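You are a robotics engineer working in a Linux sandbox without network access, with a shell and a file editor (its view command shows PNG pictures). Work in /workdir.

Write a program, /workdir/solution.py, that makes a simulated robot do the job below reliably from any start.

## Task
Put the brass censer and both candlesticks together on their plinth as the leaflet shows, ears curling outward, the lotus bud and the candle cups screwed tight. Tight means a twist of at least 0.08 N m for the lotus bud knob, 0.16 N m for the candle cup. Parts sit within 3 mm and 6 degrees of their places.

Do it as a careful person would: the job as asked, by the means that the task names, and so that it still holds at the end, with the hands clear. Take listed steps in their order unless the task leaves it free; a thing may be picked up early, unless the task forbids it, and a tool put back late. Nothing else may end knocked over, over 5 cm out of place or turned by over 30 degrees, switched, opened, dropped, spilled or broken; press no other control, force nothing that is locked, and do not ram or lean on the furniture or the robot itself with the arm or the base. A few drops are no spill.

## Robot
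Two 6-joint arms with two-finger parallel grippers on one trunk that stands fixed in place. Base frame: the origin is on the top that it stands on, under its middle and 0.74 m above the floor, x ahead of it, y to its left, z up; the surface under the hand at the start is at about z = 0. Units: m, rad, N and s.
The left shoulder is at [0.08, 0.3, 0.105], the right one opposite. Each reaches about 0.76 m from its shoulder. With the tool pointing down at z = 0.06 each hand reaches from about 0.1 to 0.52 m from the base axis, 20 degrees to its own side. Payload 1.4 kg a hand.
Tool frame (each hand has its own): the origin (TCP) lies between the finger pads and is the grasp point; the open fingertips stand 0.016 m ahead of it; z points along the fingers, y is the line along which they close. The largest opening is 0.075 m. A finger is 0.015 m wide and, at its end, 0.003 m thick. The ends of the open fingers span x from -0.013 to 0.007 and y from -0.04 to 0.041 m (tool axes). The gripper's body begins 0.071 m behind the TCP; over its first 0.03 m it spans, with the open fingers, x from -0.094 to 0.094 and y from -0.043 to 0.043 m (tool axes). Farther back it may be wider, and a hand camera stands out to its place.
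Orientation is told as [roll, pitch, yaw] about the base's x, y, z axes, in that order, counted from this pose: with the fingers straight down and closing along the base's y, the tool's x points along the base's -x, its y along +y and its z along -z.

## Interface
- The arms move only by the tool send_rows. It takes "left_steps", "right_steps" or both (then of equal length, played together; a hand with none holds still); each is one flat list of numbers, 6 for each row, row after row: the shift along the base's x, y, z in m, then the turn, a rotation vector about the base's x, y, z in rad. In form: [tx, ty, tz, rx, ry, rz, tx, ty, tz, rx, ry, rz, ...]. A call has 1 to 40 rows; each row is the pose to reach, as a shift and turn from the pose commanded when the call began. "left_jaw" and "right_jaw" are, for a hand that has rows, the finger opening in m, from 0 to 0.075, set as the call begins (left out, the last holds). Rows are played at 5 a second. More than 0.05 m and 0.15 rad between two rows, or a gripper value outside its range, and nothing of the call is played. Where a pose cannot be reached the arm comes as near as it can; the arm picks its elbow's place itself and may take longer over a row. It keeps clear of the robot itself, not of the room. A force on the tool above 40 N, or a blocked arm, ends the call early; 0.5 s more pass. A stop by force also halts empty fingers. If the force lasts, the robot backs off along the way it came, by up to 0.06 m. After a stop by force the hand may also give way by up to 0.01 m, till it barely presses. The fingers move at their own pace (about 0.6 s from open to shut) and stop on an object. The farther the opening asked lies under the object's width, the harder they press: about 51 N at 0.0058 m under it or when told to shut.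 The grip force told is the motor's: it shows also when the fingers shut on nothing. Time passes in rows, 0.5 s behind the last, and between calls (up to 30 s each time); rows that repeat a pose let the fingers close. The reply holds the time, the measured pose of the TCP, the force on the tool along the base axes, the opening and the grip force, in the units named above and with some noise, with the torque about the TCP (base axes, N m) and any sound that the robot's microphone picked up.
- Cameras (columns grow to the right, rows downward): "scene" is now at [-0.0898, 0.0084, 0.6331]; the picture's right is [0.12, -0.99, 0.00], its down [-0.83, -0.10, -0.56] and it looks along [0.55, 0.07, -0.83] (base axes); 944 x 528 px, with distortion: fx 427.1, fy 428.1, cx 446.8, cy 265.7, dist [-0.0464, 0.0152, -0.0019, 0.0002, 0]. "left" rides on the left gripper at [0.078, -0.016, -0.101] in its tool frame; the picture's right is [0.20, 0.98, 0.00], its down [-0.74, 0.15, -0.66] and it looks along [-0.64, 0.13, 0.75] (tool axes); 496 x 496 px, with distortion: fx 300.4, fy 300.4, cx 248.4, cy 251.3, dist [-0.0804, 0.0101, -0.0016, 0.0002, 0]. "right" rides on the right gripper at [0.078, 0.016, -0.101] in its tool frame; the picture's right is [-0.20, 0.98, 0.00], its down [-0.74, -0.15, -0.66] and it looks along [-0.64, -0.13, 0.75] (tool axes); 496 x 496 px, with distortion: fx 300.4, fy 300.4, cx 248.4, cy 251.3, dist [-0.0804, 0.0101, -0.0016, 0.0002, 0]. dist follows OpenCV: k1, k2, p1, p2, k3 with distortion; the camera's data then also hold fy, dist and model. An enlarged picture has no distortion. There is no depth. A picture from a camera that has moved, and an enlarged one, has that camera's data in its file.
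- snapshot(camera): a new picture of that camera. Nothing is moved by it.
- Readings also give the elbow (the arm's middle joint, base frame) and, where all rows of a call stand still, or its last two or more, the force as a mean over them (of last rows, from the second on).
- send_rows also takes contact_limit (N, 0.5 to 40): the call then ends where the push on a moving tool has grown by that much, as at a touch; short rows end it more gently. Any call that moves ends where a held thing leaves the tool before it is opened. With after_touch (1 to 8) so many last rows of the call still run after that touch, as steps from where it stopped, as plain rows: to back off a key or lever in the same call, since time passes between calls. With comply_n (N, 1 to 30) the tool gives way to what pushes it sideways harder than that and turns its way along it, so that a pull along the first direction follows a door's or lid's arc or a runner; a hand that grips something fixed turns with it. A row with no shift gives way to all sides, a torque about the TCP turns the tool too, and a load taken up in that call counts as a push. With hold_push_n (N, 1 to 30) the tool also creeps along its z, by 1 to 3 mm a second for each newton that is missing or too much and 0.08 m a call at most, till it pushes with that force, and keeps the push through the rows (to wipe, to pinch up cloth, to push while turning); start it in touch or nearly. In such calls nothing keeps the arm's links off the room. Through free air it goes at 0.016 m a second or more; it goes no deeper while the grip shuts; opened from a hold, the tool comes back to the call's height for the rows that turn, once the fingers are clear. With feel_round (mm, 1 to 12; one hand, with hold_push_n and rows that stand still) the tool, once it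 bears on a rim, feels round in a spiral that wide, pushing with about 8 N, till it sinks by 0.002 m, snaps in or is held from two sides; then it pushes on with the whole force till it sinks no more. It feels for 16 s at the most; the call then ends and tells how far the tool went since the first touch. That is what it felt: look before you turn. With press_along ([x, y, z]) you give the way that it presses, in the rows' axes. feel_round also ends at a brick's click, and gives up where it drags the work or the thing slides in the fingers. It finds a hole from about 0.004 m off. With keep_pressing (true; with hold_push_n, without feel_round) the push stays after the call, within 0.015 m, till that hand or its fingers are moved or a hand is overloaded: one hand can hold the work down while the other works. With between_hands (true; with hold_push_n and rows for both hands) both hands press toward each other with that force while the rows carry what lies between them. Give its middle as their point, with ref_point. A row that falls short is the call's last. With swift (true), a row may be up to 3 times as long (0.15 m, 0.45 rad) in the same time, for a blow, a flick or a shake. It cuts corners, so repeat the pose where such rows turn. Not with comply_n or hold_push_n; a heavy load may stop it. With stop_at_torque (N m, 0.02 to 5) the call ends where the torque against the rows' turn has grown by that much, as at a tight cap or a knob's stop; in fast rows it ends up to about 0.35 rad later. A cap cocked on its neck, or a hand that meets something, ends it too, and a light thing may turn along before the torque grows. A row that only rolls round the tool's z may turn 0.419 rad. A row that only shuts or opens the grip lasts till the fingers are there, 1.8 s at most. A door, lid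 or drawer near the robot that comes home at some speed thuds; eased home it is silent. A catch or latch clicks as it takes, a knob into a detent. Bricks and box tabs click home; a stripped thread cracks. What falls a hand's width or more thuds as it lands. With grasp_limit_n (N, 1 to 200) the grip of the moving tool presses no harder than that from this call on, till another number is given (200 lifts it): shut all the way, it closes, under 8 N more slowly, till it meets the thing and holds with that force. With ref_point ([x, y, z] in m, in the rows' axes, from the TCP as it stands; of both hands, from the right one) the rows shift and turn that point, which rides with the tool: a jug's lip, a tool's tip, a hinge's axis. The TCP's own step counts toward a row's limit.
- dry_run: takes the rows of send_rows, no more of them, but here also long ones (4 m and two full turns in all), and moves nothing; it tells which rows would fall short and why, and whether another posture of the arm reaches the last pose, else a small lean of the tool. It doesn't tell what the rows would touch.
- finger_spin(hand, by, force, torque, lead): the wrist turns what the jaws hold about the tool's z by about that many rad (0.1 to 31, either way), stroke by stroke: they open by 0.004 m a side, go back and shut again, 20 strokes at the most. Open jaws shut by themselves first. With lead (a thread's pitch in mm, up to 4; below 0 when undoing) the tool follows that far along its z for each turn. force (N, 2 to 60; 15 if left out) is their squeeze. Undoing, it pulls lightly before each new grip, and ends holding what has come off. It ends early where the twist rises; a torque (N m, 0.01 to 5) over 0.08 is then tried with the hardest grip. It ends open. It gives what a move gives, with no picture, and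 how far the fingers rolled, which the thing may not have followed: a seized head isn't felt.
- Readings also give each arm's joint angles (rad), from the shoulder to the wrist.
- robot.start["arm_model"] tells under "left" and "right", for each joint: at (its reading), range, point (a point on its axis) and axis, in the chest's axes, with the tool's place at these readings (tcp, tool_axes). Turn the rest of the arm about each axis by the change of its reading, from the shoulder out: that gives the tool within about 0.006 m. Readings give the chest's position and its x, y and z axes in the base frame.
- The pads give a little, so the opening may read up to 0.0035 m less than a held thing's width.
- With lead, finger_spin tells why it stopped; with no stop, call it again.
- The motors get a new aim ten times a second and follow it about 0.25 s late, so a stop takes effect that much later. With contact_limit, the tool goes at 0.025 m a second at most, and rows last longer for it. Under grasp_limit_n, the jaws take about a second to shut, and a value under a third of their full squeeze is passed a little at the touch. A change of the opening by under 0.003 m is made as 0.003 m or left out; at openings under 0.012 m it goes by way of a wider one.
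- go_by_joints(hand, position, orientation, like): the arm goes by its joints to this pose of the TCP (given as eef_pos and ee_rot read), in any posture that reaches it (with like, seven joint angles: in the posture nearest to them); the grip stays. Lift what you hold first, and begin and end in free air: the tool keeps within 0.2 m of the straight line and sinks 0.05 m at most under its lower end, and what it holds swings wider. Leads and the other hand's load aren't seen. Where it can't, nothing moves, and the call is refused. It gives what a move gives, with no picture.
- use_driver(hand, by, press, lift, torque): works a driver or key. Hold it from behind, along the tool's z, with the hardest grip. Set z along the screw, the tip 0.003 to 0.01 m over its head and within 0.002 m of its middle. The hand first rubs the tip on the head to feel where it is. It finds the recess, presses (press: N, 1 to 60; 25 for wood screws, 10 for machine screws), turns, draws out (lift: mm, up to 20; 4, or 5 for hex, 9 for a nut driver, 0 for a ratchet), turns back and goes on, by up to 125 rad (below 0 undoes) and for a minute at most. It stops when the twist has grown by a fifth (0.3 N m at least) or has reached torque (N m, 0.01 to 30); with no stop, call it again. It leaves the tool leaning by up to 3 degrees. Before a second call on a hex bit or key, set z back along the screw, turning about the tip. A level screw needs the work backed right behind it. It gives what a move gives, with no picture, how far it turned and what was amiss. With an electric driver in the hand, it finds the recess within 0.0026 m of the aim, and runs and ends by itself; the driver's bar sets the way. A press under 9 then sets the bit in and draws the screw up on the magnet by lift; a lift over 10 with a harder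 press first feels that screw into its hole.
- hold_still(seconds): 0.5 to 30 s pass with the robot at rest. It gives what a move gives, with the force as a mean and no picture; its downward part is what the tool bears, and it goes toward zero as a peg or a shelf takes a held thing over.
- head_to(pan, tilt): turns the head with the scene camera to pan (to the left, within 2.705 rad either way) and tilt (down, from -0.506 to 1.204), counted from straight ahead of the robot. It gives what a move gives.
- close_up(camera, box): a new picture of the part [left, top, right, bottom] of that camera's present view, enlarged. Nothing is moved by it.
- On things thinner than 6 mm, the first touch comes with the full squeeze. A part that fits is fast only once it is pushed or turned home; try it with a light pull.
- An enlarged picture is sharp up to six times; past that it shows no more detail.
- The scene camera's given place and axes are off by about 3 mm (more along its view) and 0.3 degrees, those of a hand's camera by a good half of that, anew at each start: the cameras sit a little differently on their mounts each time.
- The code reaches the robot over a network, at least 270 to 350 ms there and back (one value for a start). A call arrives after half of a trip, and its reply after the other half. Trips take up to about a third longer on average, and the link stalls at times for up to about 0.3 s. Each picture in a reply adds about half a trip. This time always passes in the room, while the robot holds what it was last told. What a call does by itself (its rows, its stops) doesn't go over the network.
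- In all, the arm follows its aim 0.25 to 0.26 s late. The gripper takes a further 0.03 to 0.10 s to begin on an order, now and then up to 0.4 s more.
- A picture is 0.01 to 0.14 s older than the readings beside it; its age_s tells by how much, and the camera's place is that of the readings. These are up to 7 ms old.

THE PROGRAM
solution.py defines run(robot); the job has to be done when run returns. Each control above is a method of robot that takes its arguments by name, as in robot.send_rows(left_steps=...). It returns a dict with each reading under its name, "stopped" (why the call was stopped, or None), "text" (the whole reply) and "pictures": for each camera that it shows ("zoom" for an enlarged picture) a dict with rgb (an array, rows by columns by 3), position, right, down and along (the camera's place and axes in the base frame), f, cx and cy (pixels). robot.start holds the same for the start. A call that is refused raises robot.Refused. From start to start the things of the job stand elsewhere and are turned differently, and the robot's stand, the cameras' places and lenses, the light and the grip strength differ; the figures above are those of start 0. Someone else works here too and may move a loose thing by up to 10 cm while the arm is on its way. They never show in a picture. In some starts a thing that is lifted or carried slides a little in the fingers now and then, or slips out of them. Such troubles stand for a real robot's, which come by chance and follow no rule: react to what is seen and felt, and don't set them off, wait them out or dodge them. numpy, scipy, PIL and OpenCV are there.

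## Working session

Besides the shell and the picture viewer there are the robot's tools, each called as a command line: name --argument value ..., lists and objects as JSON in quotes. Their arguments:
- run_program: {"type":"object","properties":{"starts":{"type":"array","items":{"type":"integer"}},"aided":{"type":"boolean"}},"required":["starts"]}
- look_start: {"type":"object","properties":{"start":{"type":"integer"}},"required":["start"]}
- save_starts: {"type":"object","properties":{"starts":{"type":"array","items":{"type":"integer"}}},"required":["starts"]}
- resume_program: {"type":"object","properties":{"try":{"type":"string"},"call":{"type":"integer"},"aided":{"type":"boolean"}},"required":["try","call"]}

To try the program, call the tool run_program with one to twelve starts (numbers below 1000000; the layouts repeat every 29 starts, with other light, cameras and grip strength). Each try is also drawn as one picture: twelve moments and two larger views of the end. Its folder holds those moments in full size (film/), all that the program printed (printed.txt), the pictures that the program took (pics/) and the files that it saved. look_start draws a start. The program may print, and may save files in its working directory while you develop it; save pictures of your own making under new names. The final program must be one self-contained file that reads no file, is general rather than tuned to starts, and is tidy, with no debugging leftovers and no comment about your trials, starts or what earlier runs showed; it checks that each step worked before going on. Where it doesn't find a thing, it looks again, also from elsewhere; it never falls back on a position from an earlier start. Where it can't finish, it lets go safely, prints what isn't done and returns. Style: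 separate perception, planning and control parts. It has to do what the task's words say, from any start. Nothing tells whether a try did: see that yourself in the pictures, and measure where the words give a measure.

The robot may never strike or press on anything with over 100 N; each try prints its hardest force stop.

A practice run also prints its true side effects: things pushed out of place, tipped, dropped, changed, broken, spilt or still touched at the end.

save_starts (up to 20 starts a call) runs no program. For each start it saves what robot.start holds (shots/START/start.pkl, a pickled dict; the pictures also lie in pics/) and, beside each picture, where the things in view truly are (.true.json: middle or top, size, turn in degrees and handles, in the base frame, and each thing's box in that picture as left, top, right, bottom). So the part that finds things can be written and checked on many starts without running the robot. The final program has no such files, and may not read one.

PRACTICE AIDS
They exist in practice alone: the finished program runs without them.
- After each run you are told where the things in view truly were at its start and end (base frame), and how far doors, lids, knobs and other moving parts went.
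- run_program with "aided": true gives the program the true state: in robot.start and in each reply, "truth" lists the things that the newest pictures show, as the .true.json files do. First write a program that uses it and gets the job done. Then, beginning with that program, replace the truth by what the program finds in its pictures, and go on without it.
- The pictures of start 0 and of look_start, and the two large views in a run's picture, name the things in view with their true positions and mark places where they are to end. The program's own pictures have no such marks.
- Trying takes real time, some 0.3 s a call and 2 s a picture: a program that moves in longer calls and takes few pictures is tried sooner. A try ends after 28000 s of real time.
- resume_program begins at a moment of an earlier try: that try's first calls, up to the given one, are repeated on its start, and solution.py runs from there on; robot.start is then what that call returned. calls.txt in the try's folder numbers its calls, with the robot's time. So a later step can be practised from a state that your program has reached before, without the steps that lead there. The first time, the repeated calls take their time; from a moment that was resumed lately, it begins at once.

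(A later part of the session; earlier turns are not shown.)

```bash
cd /workdir && cat src/75_hands.py
```

```text
# =============================================================================
# Control: taking, seating and screwing
# =============================================================================

class Hands:
    """The work at the parts. engaged tells which hands are at one, with the hold that each uses."""

    STAND_OFF = 0.12
    LIGHT_PRESS, FIRM_PRESS = 3.0, 16.0
    TAPS = np.array([(0, 0), (0, 0), (1.4, 0), (-1.4, 0), (0, 1.4), (0, -1.4)])

    def __init__(self, driver, scene, mover, lookout, planner):
        self.driver, self.scene, self.mover, self.lookout, self.planner = driver, scene, mover, lookout, planner
        self.engaged, self.free_height = {}, None

    def glide(self, side, pose, *arguments, **options):
        self.mover.check(side, self.driver.glide(side, pose, *arguments, **options))

    def approach(self, side, tool, jaw=None):
        """Takes a hand to a pose, and looks from a way off whether things still stand as known."""
        arm = self.driver.arms[side]
        route = self.mover.route(side, arm.solve(tool, 0.0, self.driver.payload[side]), jaw or 0.0)
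        far = np.flatnonzero(norm(arm.forward(route)[:, :3, 3] - tool[:3, 3]) > self.STAND_OFF)
        pause = min(far[-1] + 1, len(route) - 1) if len(far) else 0
        if pause:
            self.mover.follow(side, route[:pause], jaw and min(jaw, self.driver.width(side)))
        if self.lookout.review(side, tool[:3, 3]):
            raise Trouble("things have been moved")
        self.mover.follow(side, route[pause:], jaw)

    def enter(self, grasp, tool):
        """Brings the open fingers around a part from in front of it."""
        side = grasp.side
        if norm(apply(inverse(tool), self.driver.pose(side)[:3, 3])[:2]) > 5 * MM:
            self.glide(side, self.mover.backed_off(side, tool))
        self.engaged[side] = grasp.hold
        self.glide(side, tool @ shift(z=-12 * MM))
        for _ in range(3):
            self.glide(side, tool, 0.006)
            if norm(difference(self.driver.pose(side), tool)[:3]) < 1.8 * MM:
                break

    def check_width(self, side, hold, name):
        log("  shut", self.driver.width(side), self.driver.readings[side + "_gripper_force"])  #D
        if abs(self.driver.width(side) + MM - hold.width) > 4.5 * MM:
            raise Trouble(f"the fingers have not shut on the {name}")

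    def shut_on(self, part, grasp):
        """Grips a measured part; returns the grip."""
        side, tool = grasp.side, part.pose @ grasp.pose
        self.enter(grasp, tool)
        log("  at grasp", mm(difference(self.driver.pose(side), tool)))  #D
        pose = inverse(self.driver.pose(side)) @ part.pose
        self.mover.check(side, self.driver.set_jaw(side, 0.0))
        self.check_width(side, grasp.hold, part.shape.name)
        pose[1, 3] -= apply(pose, grasp.hold.point)[1]
        self.driver.load_point[side] = apply(pose, part.shape.centre)
        return Grip(side, part, grasp.hold, pose)

    def open_and_leave(self, side):
        """Takes all force off a part, opens the fingers, and backs off along them."""
        here, hold = self.driver.pose(side), self.engaged.pop(side)
        self.driver.trim[side] = np.zeros(6)
        self.driver.glide(side, here, learn=False, payload=0.0)
        self.driver.set_jaw(side, hold.opening)
        self.glide(side, self.mover.backed_off(side, here), learn=False)

    def get_clear(self):
        """Takes the hands away from the parts that they are at; a gripped part is lifted free."""
        for side in list(self.engaged):
            if self.mover.grip(side):
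                here = self.driver.pose(side)
                del self.engaged[side]
                self.glide(side, shift(z=max(self.free_height - here[2, 3], 0)) @ here, 0.006,
                           payload=self.scene.grip.part.shape.mass)
            else:
                self.open_and_leave(side)

    def take(self, move):
        """Picks a loose part up."""
        part, grasp, side = move.part, move.grasp, move.grasp.side
        self.mover.park(OTHER[side])
        with self.planner.trying(side, part.pose @ grasp.pose):
            self.approach(side, self.mover.backed_off(side, part.pose @ grasp.pose), grasp.hold.opening)
            self.lookout.locate(part)
            spot, tool = self.planner.source(part), part.pose @ grasp.pose
            if not np.isfinite(spot.costs(self.driver.arms[side], grasp.hold, tool[None], strict=0.2)[0]):
                raise Trouble(f"the {part.shape.name} needs another grasp")
            if not self.driver.can_reach(side, [tool, shift(z=spot.rise) @ tool]):
                raise Trouble(f"the {side} hand does not get at the {part.shape.name} this way")
            grip = self.shut_on(part, grasp)
            self.scene.forget(part)
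            part.times_taken += 1
            self.scene.grip, self.free_height = grip, tool[2, 3] + spot.rise
            self.glide(side, shift(z=spot.rise) @ tool, 0.008, payload=part.shape.mass)
            log("  lifted", mm(difference(self.driver.pose(side), shift(z=spot.rise) @ tool)), self.driver.width(side))  #D
            self.lookout.measure_grip()
            self.mend_slide(grip, spot)
            if spot.snug:
                self.shed_block(grip, spot, tool)
            del self.engaged[side]

    def mend_slide(self, grip, spot):
        """If a part slid in the fingers as it was lifted: lifts it higher, or sets it back if it is barely held."""
        side, here = grip.side, self.driver.pose(grip.side)
        *aside, lift = (grip.part.pose - spot.pose)[:3, 3]
        if lift > spot.rise - 7 * MM:
            return
        log("SLID", np.round(aside, 4), round(lift, 4), round(grip.bite, 4))  #D
        in_line = norm(np.array(aside)) < 3 * MM or lift < 0.018 or not spot.snug
        if in_line and (grip.bite < 5 * MM or (spot.snug and lift < 0.018)):
            self.glide(side, shift(z=-max(lift, 0)) @ here, 0.004, learn=False)
            grip.part.pose = spot.pose
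            self.scene.fill(Seat(spot.shape), grip.part)
            raise Trouble(f"the {spot.shape.name} slid in the fingers")
        self.free_height = here[2, 3] + spot.rise - lift
        self.glide(side, shift(z=spot.rise - lift) @ here, 0.006)

    def shed_block(self, grip, spot, tool):
        """If the light block has come up with an ear, sets it down again and rocks the ear out of it."""
        side, mouth = grip.side, standing(*spot.pose[:2, 3], EAR_POST.high[2] / 2, yaw_of(spot.pose))
        for rocking in 3 * DEG, 6 * DEG, None:
            if not self.lookout.block_hangs(grip):
                return
            self.glide(side, tool, 0.006, learn=False)
            if rocking:
                heights = np.arange(0, 0.024, 0.0008)
                angles = rocking * np.sin(heights / 0.0008 * np.pi / 3)
                lifts = np.array([shift(z=height) for height in heights])
                poses = lifts @ mouth @ turn(0, angles) @ turn(1, angles / 2) @ inverse(mouth) @ tool
                arm = self.driver.arms[side]
                self.mover.check(side, self.driver.trace(side, poses[arm.margin(arm.solve(poses)) > 0]))
                self.glide(side, shift(z=spot.rise) @ tool, 0.008)
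        grip.part.pose = spot.pose
        self.scene.fill(Seat(EAR), grip.part)
        raise Trouble("the ear sticks in its block")

    def hand_over(self, handover):
        """Passes the gripped part to the other hand."""
        giver, taking, part = self.scene.grip.side, handover.taking, self.scene.grip.part
        self.mover.park(taking.side)
        self.mover.travel(giver, self.driver.arms[giver].solve(handover.tool))
        self.lookout.measure_grip()
        before = self.driver.arms[taking.side].solve(part.pose @ taking.pose @ shift(z=-BACK_OFF))
        self.mover.travel(taking.side, before, taking.hold.opening)
        probe = self.lookout.sight_offered(taking.side)
        grip = self.shut_on(probe, taking)
        self.engaged[giver], grip.part = self.scene.grip.hold, part
        self.scene.grip = grip
        del self.engaged[taking.side]
        self.glide(taking.side, self.driver.pose(taking.side), learn=False, payload=part.shape.mass)
        self.open_and_leave(giver)
        self.lookout.measure_grip()

    def put(self, seat, spin, sweep):
        """Brings the gripped part to a seat, lowers it home, and lets it go."""
        grip, side = self.scene.grip, self.scene.grip.side
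        arm = self.driver.arms[side]

        def tool(height, aside=(0, 0)):
            return seat.raised(height) @ shift(*aside) @ turn(2, spin) @ inverse(grip.pose)

        arrivals = np.array([tool(seat.entry + height) for height in (26 * MM, 20 * MM, 14 * MM, HOVER)])
        self.mover.park(OTHER[side])
        q = arm.solve(arrivals)
        roomy = (arm.margin(q) > JOINT_MARGIN) & (self.mover.gaps(side, np.nan_to_num(q)) > LEAST_GAP)
        with self.planner.trying(side, tool(0)):
            self.approach(side, arrivals[np.argmax(roomy) if roomy.any() else -1])
        if seat.base:
            ways = [tool(seat.entry + 3 * MM), tool(0), tool(0) @ shift(z=-BACK_OFF)]
            ways += [seat.pose @ turn(2, spin - share * sweep) @ inverse(grip.pose) for share in (0.5, 1) if seat.twist]
            self.lookout.watch(seat, Body(seat.shape, ways[0] @ grip.pose), side, ways)
        self.lookout.measure_grip(seat if seat.base else None)
        if not np.isfinite(self.planner.target(seat).costs(arm, grip.hold, tool(0)[None], strict=0.2)[0]):
            raise Trouble(f"the {seat.shape.name} has shifted in the fingers")
        self.engaged[side], self.free_height = grip.hold, tool(seat.entry + HOVER)[2, 3]
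        for aside in self.TAPS * seat.play:
            if seat.base:
                self.line_up(seat, functools.partial(tool, aside=aside))
            if self.lower(seat, functools.partial(tool, aside=aside)):
                break
            self.glide(side, tool(seat.entry + 5 * MM), 0.006, learn=False, payload=seat.shape.mass)
        else:
            raise Trouble(f"the {seat.shape.name} does not go into its seat")
        grip.part.pose = self.driver.pose(side) @ grip.pose
        self.scene.fill(seat, grip.part)
        seat.tight = False
        if seat.twist:
            self.turn(seat, Grasp(side, grip.hold, inverse(grip.pose)), spin, spin - sweep, self.LIGHT_PRESS)
        self.open_and_leave(side)
        if seat.base:
            self.lookout.inspect(seat)
        else:
            self.lookout.locate(grip.part)

    def line_up(self, seat, tool):
        """Holds the gripped part just over its seat, until the pictures show it in line."""
        grip, side = self.scene.grip, self.scene.grip.side

        def miss():
            return difference(self.driver.pose(side) @ grip.pose, tool(seat.entry) @ grip.pose)

        self.glide(side, tool(seat.entry + 6 * MM), 0.004)
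        for _ in range(4):
            for height in (4 * MM, 2.5 * MM, 2.5 * MM, 2.5 * MM, 2.5 * MM):
                if miss()[2] < 4.5 * MM and norm(miss()[:2]) < 0.75 * seat.play:
                    break
                self.glide(side, tool(seat.entry + height), 0.004)
                log("   settle", mm(miss()))  #D
            self.lookout.measure_grip(seat)
            log("  miss", mm(miss()), self.driver.width(side))  #D
            if norm(miss()[:2]) < seat.play and norm(miss()[3:]) < 1.5 * DEG:
                return

    def lower(self, seat, tool):
        """Lowers the gripped part. Returns whether it went home, or onto its thread."""
        grip, side = self.scene.grip, self.scene.grip.side

        def height():
            return (self.driver.pose(side) @ grip.pose)[2, 3] - seat.pose[2, 3]

        for stage in np.arange(seat.entry - 7 * MM, 5 * MM, -30 * MM):
            self.glide(side, tool(stage), 0.003 if stage > seat.entry - 0.01 else 0.006, learn=False)
            log("  down", round(stage / MM), mm(difference(self.driver.pose(side), tool(stage))))  #D
            if height() > stage + 4.5 * MM:
                return False
        self.glide(side, tool(seat.thread - 2 * MM), 0.004, learn=False, payload=-0.1, late=True)
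        log("  home", mm(difference(self.driver.pose(side), tool(seat.thread))), self.driver.readings[side + "_wrist_force"])  #D
        if not seat.base or seat.entry > 20 * MM:
            return not seat.base or -5 * MM < height() < 5.5 * MM
        self.lookout.measure_grip(seat)
        log("  depth", (np.array(seat.error(grip.part)) / [MM, MM, DEG]).round(1), round(lean_of(grip.part.pose) / DEG, 1))  #D
        corners = apply(inverse(seat.pose) @ grip.part.pose, seat.shape.corners[seat.shape.corners[:, 2] == 0])
        return height() < seat.thread + 1.1 * MM if seat.thread else corners[:, 2].max() < seat.entry - 2 * MM

    def stroke_poses(self, seat, grasp, azimuths):
        return seat.raised(seat.error(seat.part)[1]) @ turn(2, azimuths) @ grasp.pose

    def turn(self, seat, grasp, begin, end, press, limit=None):
        """Shuts on a screwed part and turns it clockwise, pressing down.

        With a limit (N m) the turn ends where the twist reaches it. Returns whether it did.
        """
        side, load = grasp.side, -press / GRAVITY
        self.driver.load_point[side] = apply(inverse(grasp.pose), grasp.hold.point)
        start = self.stroke_poses(seat, grasp, np.full(6, begin))
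        loads = np.interp(range(6), (2, 5), (self.driver.payload[side], load))
        self.mover.check(side, self.driver.trace(side, start, loads, jaw=0.0))
        self.check_width(side, grasp.hold, seat.shape.name)
        azimuths = np.linspace(begin, end, int((begin - end) / (0.05 if limit else 0.125)) + 2)[1:]
        stopped = self.driver.trace(side, self.stroke_poses(seat, grasp, azimuths), stop_at_torque=limit or 0.7)
        local = inverse(seat.pose) @ self.driver.pose(side) @ inverse(grasp.pose)
        log("  turn", press, limit, round(begin / DEG), round(end / DEG), round(wrap(yaw_of(local) - end) / DEG), (local[:3, 3] / MM).round(1), round(lean_of(local) / DEG, 1), stopped, self.driver.readings[side + "_wrist_force"], self.driver.readings[side + "_moment"], self.driver.width(side))  #D
        turned = wrap(begin - yaw_of(local))
        sunk = min(max(turned, 0) / (2 * np.pi) * PITCH, max(seat.error(seat.part)[1], 0))
        seat.part.pose = seat.part.pose @ shift(z=-sunk)
        if stopped and not (limit and "torque" in stopped):
            self.mover.check(side, stopped)
        return bool(stopped) and turned < 25 * DEG

    def come_round(self, seat, stroke, azimuth):
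        """Lets a screwed part go, and takes the open hand around it to an azimuth."""
        grasp, side = stroke.grasp, stroke.grasp.side
        middle = (stroke.begin + stroke.end) / 2
        now = middle + wrap(yaw_of(inverse(seat.pose) @ self.driver.pose(side) @ inverse(grasp.pose)) - middle)
        if self.driver.payload[side]:
            loads = np.linspace(self.driver.payload[side], 0, 3)[1:]
            self.mover.check(side, self.driver.trace(side, self.stroke_poses(seat, grasp, np.full(2, now)), loads))
        azimuths = np.r_[[now] * 3, np.linspace(now, azimuth, int(abs(azimuth - now) / 0.13) + 2)[1:], azimuth]
        self.mover.check(side, self.driver.trace(side, self.stroke_poses(seat, grasp, azimuths), jaw=grasp.hold.opening))

    @contextlib.contextmanager
    def around(self, seat, press, longest):
        """Keeps open fingers around a screwed part for a while; gives the stroke that they are to make."""
        stroke = self.planner.stroke(seat, press, longest)
        if stroke is None:
            raise Trouble(f"no hand can turn the {seat.shape.name}")
        grasp, side = stroke.grasp, stroke.grasp.side
        log("STROKE", side, press, round(np.arccos(-grasp.pose[2, 2]) / DEG), (np.array([stroke.entry, stroke.begin, stroke.end]) / DEG).round(), round(stroke.cost, 1))  #D
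        self.mover.park(OTHER[side])
        tools = self.stroke_poses(seat, grasp, np.r_[stroke.entry, np.linspace(stroke.begin, stroke.end, 4)])
        with self.planner.trying(side, tools[0]):
            self.approach(side, self.mover.backed_off(side, tools[0]), grasp.hold.opening)
            self.lookout.watch(seat, seat.part, side, tools)
            self.lookout.inspect(seat)
            self.enter(grasp, self.stroke_poses(seat, grasp, stroke.entry))
            yield stroke
            self.come_round(seat, stroke, stroke.entry)
            self.open_and_leave(side)

    def run_down(self, seat):
        """Screws a part down lightly, until it is seen to sit on its base."""
        with self.around(seat, self.LIGHT_PRESS, 10) as stroke:
            each, idle = (stroke.begin - stroke.end) / (2 * np.pi) * PITCH, 0
            while (height := seat.error(seat.part)[1]) > 0.5 * MM and idle < 2:
                count = int(min(6, np.ceil(height / each)))
                for _ in range(count):
                    self.come_round(seat, stroke, stroke.begin)
                    self.turn(seat, stroke.grasp, stroke.begin, stroke.end, self.LIGHT_PRESS * (1 + idle))
                self.come_round(seat, stroke, stroke.entry)
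                self.lookout.inspect(seat)
                idle += height - seat.error(seat.part)[1] < 0.3 * count * each
        if height > seat.thread - MM:
            self.scene.fill(Seat(seat.shape), seat.part)
        if height > 1.5 * MM:
            raise Trouble(f"the {seat.shape.name} does not screw down")

    def tighten(self, seat):
        """Screws a part home, pressing so that what it sits on bears the twist, until that is felt twice."""
        if seat.error(seat.part)[1] > 0.8 * MM:
            self.run_down(seat)
        felt = 0
        with self.around(seat, self.FIRM_PRESS, 5) as stroke:
            for _ in range(12):
                self.come_round(seat, stroke, stroke.begin)
                held = self.turn(seat, stroke.grasp, stroke.begin, stroke.end, self.FIRM_PRESS, 1.3 * seat.twist)
                felt = felt + 1 if held else max(felt - 0.5, 0)
                if felt >= 2:
                    self.come_round(seat, stroke, stroke.begin)
                    self.turn(seat, stroke.grasp, stroke.begin, stroke.end, self.FIRM_PRESS, 2.2 * seat.twist)
                    break
        self.lookout.inspect(seat)
        seat.tight = felt >= 2 and seat.error(seat.part)[1] < 1.2 * MM
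        if not seat.tight:
            raise Trouble(f"the {seat.shape.name} is not felt to be tight")
```

```bash
cd /workdir && sed -n 95,293p src/30_view.py; cat src/21_parts.py
```

```text
def white_balance(view):
    """Gains that give the table its usual blue-grey in this camera."""
    colours = view.colours_at(level_grid((0.1, 0.5), (-0.45, 0.45), 0.01, 0.0)).reshape(-1, 3)
    colours = colours[(colours.mean(1) > 60) & (colours.mean(1) < 170)]
    hues = colours / colours.mean(1, keepdims=True)
    hues = hues[hues[:, 2] - hues[:, 0] >= np.percentile(hues[:, 2] - hues[:, 0], 35)]
    return np.array([0.905, 1.02, 1.075]) / np.median(hues, 0)


def past_fingers(view):
    """The part of a wide picture that open fingers leave free."""
    mask = np.full(view.size[::-1], view.camera == "scene", np.uint8)
    width, height = view.size
    mask[:int(0.37 * height)] = mask[:int(0.75 * height), int(0.37 * width):int(0.63 * width)] = 1
    return mask


def find_features(view):
    grey = cv2.cvtColor(view.rgb, cv2.COLOR_RGB2GRAY)
    finder = cv2.SIFT_create(1200, contrastThreshold=0.012, enable_precise_upscale=True)
    points, codes = finder.detectAndCompute(grey, past_fingers(view))
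    if len(points) < 2:
        return np.zeros((0, 2)), np.zeros((0, 128), np.float32)
    return view.flatten([p.pt for p in points]), np.sqrt(codes / codes.sum(1, keepdims=True))


def match_features(first, second):
    """Index pairs of features that look alike and fit one two-view geometry."""
    if min(len(first[0]), len(second[0])) < 12:
        return []
    likeness = first[1] @ second[1].T
    index, best = np.arange(len(likeness)), likeness.argmax(1)
    top = likeness[index, best]
    mutual = top >= likeness.max(0)[best]
    likeness[index, best] = 0
    good = index[mutual & (1 - top < 0.55 * (1 - likeness.max(1)))]
    if len(good) < 12:
        return []
    _, kept = cv2.findEssentialMat(first[0][good], second[0][best[good]], np.eye(3), cv2.RANSAC, 0.99, 0.003, 200)
    if kept is None or kept.sum() < 12:
        return []
    good = good[kept[:, 0] > 0]
    return list(zip(good, best[good]))


def track_features(views):
    """Features seen in three or more views: first guesses of their places, and their sightings."""
    features = [find_features(view) for view in views]
    parent = {}

    def root(node):
        while parent.setdefault(node, node) != node:
            parent[node] = node = parent[parent[node]]
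        return node

    for i, j in itertools.combinations(range(len(views)), 2):
        if views[i].pose[:3, 2] @ views[j].pose[:3, 2] > 0.4:
            for a, b in match_features(features[i], features[j]):
                first, second = root((i, a)), root((j, b))
                parent[first] = second
    tracks = {}
    for node in list(parent):
        tracks.setdefault(root(node), []).append(node)
    places, sightings = [], []
    for track in tracks.values():
        if len(track) < 3 or len({i for i, _ in track}) < len(track):
            continue
        eyes = np.array([views[i].pose[:3, 3] for i, _ in track])
        rays = unit(np.array([views[i].pose[:3, :3] @ np.r_[features[i][0][k], 1] for i, k in track]))
        across = np.eye(3) - rays[:, :, None] * rays[:, None, :]
        place = np.linalg.solve(across.sum(0) + 1e-3 * np.eye(3),
                                np.einsum("nij,nj->i", across, eyes) + 1e-3 * (eyes[0] + rays[0]))
        if ((place - eyes) * rays).sum(1).min() < 0.15:
            place = eyes[0] + 3 * rays[0]
        sightings += [(i, len(places), *features[i][0][k]) for i, k in track]
        places.append(place)
    return np.array(places), np.array(sightings)


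class Rig:
    """Turns told camera poses into true ones, once calibrated from overlapping pictures."""

    JOINT_SCATTER = np.array([0.06, 0.015, 0.015, 0.03, 0.04, 0.04]) * DEG
    HEAD_SPREAD = np.r_[3 * MM, 3 * MM, 6 * MM, [0.3 * DEG] * 3]

    def __init__(self, start):
        self.arms = {side: Arm(side) for side in SIDES}
        self.told_mounts = {}
        for side in SIDES:
            model = start["arm_model"][side]
            axes = Rotation.from_matrix(np.array(model["tool_axes"]).T).as_matrix()
            tool = make_pose(axes, start[side + "_eef_pos"])
            self.told_mounts[side] = inverse(tool) @ told_pose(start["pictures"][side])
        self.mounts = dict(self.told_mounts)
        self.gains = {camera: white_balance(View(picture, camera)) for camera, picture in start["pictures"].items()}
        self.head_error = np.zeros(6)
        self.levelling = np.eye(4)
        self.landmarks = np.zeros((0, 3))

    def view(self, picture, camera, lag=0.0, payload=0.0):
        view = View(picture, camera, lag=lag)
        view.rgb = cv2.transform(view.rgb, np.diag(self.gains[camera]))
        if camera != "scene":
            view.q = self.arms[camera].backward(view.told @ inverse(self.told_mounts[camera]))
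        view.pose = self.camera_pose(view, payload)
        return view

    def camera_pose(self, view, payload=0.0):
        if view.camera == "scene":
            return self.levelling @ view.told @ nudge(np.eye(4), self.head_error)
        return self.arms[view.camera].true_pose(view.q, view.lag, payload) @ self.mounts[view.camera]

    def scatter(self, view):
        """Covariance of a camera's true pose about the calibrated one."""
        floor = np.diag(np.r_[[0.15 * MM] * 3, [0.02 * DEG] * 3] ** 2)
        if view.camera == "scene":
            return floor
        steps = self.arms[view.camera].jacobian(view.q, view.pose[:3, 3]) * self.JOINT_SCATTER
        return floor + steps @ steps.T

    def move_frame(self, change):
        """Carries the whole calibration into a corrected base frame."""
        self.levelling = change @ self.levelling
        self.landmarks = apply(change, self.landmarks)
        for arm in self.arms.values():
            errors = arm.errors.copy()
            errors[:6] = difference(change @ arm.true_links[0], arm.links[0])
            arm.set_errors(errors)

    def model_terms(self, views, poses):
        """Normal equations that tie the cameras' poses to the arms' and head's errors."""
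        count, per_arm = 6 * len(views), len(Arm.ERROR_MEAN)
        slots = {"left": slice(count, count + per_arm), "right": slice(count + per_arm, count + 2 * per_arm),
                 "scene": slice(count + 2 * per_arm, None)}
        leeway = np.r_[Arm.error_spread(), Arm.error_spread(), self.HEAD_SPREAD]
        away = np.r_[np.concatenate([self.arms[s].errors - Arm.ERROR_MEAN for s in SIDES]), self.head_error]
        normal = np.diag(np.r_[np.zeros(count), leeway ** -2.0])
        slope = np.r_[np.zeros(count), away / leeway ** 2]
        for i, (view, pose) in enumerate(zip(views, poses)):
            view.pose = self.camera_pose(view)
            rows = np.zeros((6, len(slope)))
            rows[:, 6 * i:6 * i + 6] = np.eye(6)
            if view.camera == "scene":
                rows[:, slots["scene"]] = -np.kron(np.eye(2), view.told[:3, :3])
            else:
                arm = self.arms[view.camera]
                rows[:, slots[view.camera]] = -arm.error_jacobian(view.q, view.lag, view.pose[:3, 3])
            used = np.flatnonzero(rows.any(0))
            weighted = rows[:, used].T @ np.linalg.inv(self.scatter(view))
            normal[np.ix_(used, used)] += weighted @ rows[:, used]
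            slope[used] += weighted @ difference(pose, view.pose)
        return normal, slope, slots

    def calibrate(self, views):
        """Bundle adjustment. Returns how many sightings fit in each view."""
        places, sightings = track_features(views)
        if len(places) < 50:
            return np.zeros(len(views), int)
        seen_by, seen, flat = sightings[:, 0].astype(int), sightings[:, 1].astype(int), sightings[:, 2:]
        focal = np.array([view.focal[0] for view in views])[seen_by]
        poses, count = np.array([view.pose for view in views]), 6 * len(views)
        rows = np.arange(2 * len(seen))
        for step in range(24):
            reach = places[seen] - poses[seen_by, :3, 3]
            local = np.einsum("nij,ni->nj", poses[seen_by, :3, :3], reach)
            depth = np.maximum(local[:, 2:], 0.03)
            residual = (local[:, :2] / depth - flat) * focal[:, None]
            miss, tolerance = norm(residual), max(0.5, 30 * 0.7 ** step)
            weight = (local[:, 2] > 0.03) / np.sqrt(1 + (miss / tolerance) ** 2) / max(0.5, tolerance / 3)
            lens = np.concatenate([np.tile(np.eye(2), (len(seen), 1, 1)), -(local[:, :2] / depth)[..., None]], 2)
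            by_place = np.einsum("nak,njk->naj", lens * (focal * weight / depth[:, 0])[:, None, None],
                                 poses[seen_by, :3, :3])
            by_camera = np.concatenate([-by_place, np.cross(by_place, reach[:, None])], 2)
            cameras, points = (
                sparse.csr_matrix((block.ravel(), (rows.repeat(width), (width * index.repeat(2)[:, None]
                                                                       + np.arange(width)).ravel())),
                                  shape=(len(rows), width * total))
                for block, index, width, total in ((by_camera, seen_by, 6, len(views)),
                                                   (by_place, seen, 3, len(places))))
            residual = (residual * weight[:, None]).ravel()
            blocks = np.eye(3) * (30 / np.maximum(norm(places), 0.5) ** 2)[:, None, None]
            np.add.at(blocks, seen, np.einsum("nai,naj->nij", by_place, by_place))
            solved = sparse.bsr_matrix((np.linalg.inv(blocks), np.arange(len(places)), np.arange(len(places) + 1)))
            coupling, pull = cameras.T @ points, points.T @ residual
            normal, slope, slots = self.model_terms(views, poses)
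            normal[:count, :count] += (cameras.T @ cameras - coupling @ solved @ coupling.T).toarray()
            slope[:count] += cameras.T @ residual - coupling @ (solved @ pull)
            change = -np.linalg.solve(normal, slope)
            places -= (solved @ (pull + coupling.T @ change[:count])).reshape(-1, 3)
            poses = np.array([nudge(pose, c) for pose, c in zip(poses, change[:count].reshape(-1, 6))])
            self.head_error = self.head_error + change[slots["scene"]]
            for side, arm in self.arms.items():
                arm.set_errors(arm.errors + change[slots[side]])
        for view, pose in zip(views, poses):
            view.pose = pose
        self.landmarks = places[np.bincount(seen[miss < 1], minlength=len(places)) >= 4]
        return np.bincount(seen_by[miss < 1], minlength=len(views))


def rounded_board(length, width, bottom, top, radius, count):
    """A board with rounded edges, in count pieces along x."""
    layers = ((0, 2, 1), (2, 0, 1), (2, 2, 0), (0.85, 0.85, 0.42))
    corners = np.concatenate([block(length - a * radius, width - b * radius, (bottom + c * radius, top - c * radius))[0].corners
                              for a, b, c in layers])
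    cuts = np.linspace(-length / 2, length / 2, count + 1) * MM
    return [Piece(np.c_[np.clip(corners[:, 0], *span), corners[:, 1:]], "wood") for span in zip(cuts, cuts[1:])]


PLINTH_TOP = 20.5 * MM
RING_OFFSET = 131.7 * MM
SOCKET_OFFSET = 52.5 * MM
PITCH = 1 * MM

PLINTH = Shape("plinth", rounded_board(360, 110, 8, 20.5, 2.3, 7) + block(334, 70, (20.5, 25), "wood", None), np.pi)
STAND = Shape("censer stand",
              block(80, 56, (0, 7.5)) + block(66.8, 44.6, (7.5, 12.5))
              + lathe([(20.4, 12.5), (13.3, 22), (12, 28), (13.9, 36), (22, 43), (22, 45)]) + block(23.8, 13.4, (45, 55)),
              np.pi, 0.37, [Hold((0, 0, 44), 44, 13)])
BOWL = Shape("censer bowl",
             block(37, 31, (0, 10))
             + lathe([(21, 10), (27.1, 15), (35.8, 20), (42.4, 31), (43.5, 38), (42.6, 47), (35.4, 58), (25, 65)], give=0.02)
             + lathe([(27.9, 65), (27.9, 75)]) + block((43, 61.4), 15.7, (28, 51.5)) + block((-61.4, -43), 15.7, (28, 51.5)),
             np.pi, 0.55, [Hold((0, 0, 70), 55.8, 3.5)])
LID = Shape("censer lid",
            lathe([(23, 0), (23, 7), (28.5, 7), (28.5, 15)])
            + lathe([(28.5, 15), (24.6, 20.4), (19.3, 26.4), (14.9, 30.3), (10, 32)], give=0.02)
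            + lathe([(10, 32), (10, 35), (3, 35), (3, 42), (2, 43)]),
            0, 0.15, [Hold((0, 0, 13), 57, 4)])
KNOB = Shape("lotus bud",
             lathe([(10.5, 0), (10.5, 3), (7, 6), (7, 9)])
             + lathe([(7, 9), (11.4, 14), (12, 19), (10.2, 27), (5, 35), (0.9, 40)], give=0.04),
             0, 0.05, [Hold((0, 0, 18), 24, 8)])
EAR = Shape("censer ear",
            block(9.5, 8, (0, 23.5)) + disc(20.2, 75.8, 9.5, 8)
            + bar([(-4.8, 23.5, 4.8, 23.5), (-3, 36, 8.2, 37), (-5, 52, 7.6, 51), (-3.6, 63, 9.7, 59),
                   (0.3, 72.5, 12.4, 64), (7, 79.2, 15, 65.9), (14.5, 84, 18, 67.5)], 7.6),
            2 * np.pi, 0.06,
            [Hold((2.4, 0, 36), 8, 7, 180), Hold((2, 0, 55), 8, 9, 180, 0.2), Hold((20, 0, 75.5), 10, 8, 180, 1.0),
             Hold((2, 0, 38), 12.5, 5, 180, 1.5, True), Hold((1.5, 0, 49), 13, 6, 180, 1.7, True),
             Hold((1.5, 0, 49), 13, 2.5, 180, 2.0, True), Hold((0, 0, 12), 8, 6, 180, 1.0),
             Hold((0, 0, 15), 9.5, 2.5, 180, 2.4, True)])
FOOT = Shape("candlestick foot",
             lathe([(29.2, 0), (29.2, 6.2), (11.4, 24.5), (11.4, 35.7)])
             + lathe([(3, 35.7), (3, 147), (2, 148)], "steel"),
             0, 0.27, [Hold((0, 0, z), 6, 12) for z in (70, 100, 125)] + [Hold((0, 0, 30), 23, 4, cost=0.5)])
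STEM = Shape("fluted stem",
             lathe([(13.5, 0), (13.5, 3), (10.2, 5.8)])
             + lathe([(10.2, 5.8), (16.5, 12), (17.8, 18), (17.4, 24), (14.6, 31), (9.4, 40.8)], give=0.03)
             + lathe([(9.4, 40.8), (9.4, 44.4), (12, 47), (12, 50)]),
             0, 0.16, [Hold((0, 0, 48.5), 24, 9), Hold((0, 0, 20), 35.6, 7, cost=0.6)])
PAN = Shape("drip pan", lathe([(12, 0), (40, 3.3), (40, 5), (11.5, 5), (11.5, 16)]),
            0, 0.15, [Hold((0, 0, 11), 23, 4)])
NECK = Shape("plain neck",
             lathe([(12.5, 0), (12.5, 3), (8.5, 6), (8.5, 16), (11.5, 19), (8.5, 22), (8.5, 32), (12.5, 35), (12.5, 38)]),
             0, 0.08, [Hold((0, 0, 36.5), 25, 13), Hold((0, 0, 21), 24, 7, cost=0.6)])
CUP = Shape("candle cup", lathe([(11.5, 0), (11.5, 3), (9, 5), (9, 8.5), (13.5, 13.5), (13.7, 28), (17, 32), (17, 34)]),
            0, 0.08, [Hold((0, 0, 33), 34, 12), Hold((0, 0, 26), 33, 7, cost=0.6)])
TENON = Shape("tenon", block(8, 6.5, (3, 18)))
EAR_POST = Shape("ear block", block(56, 32, (0, 5), "wood") + block(25, 24, (5, 26), "wood"), np.pi)
POST = Shape("camera post", lathe([(66, 0), (66, 34)], "robot", None, 12)
             + block((-76, 41), 82, (30, 700), "robot", None))
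PARTS = (STAND, BOWL, LID, KNOB, EAR, FOOT, STEM, PAN, NECK, CUP)
```

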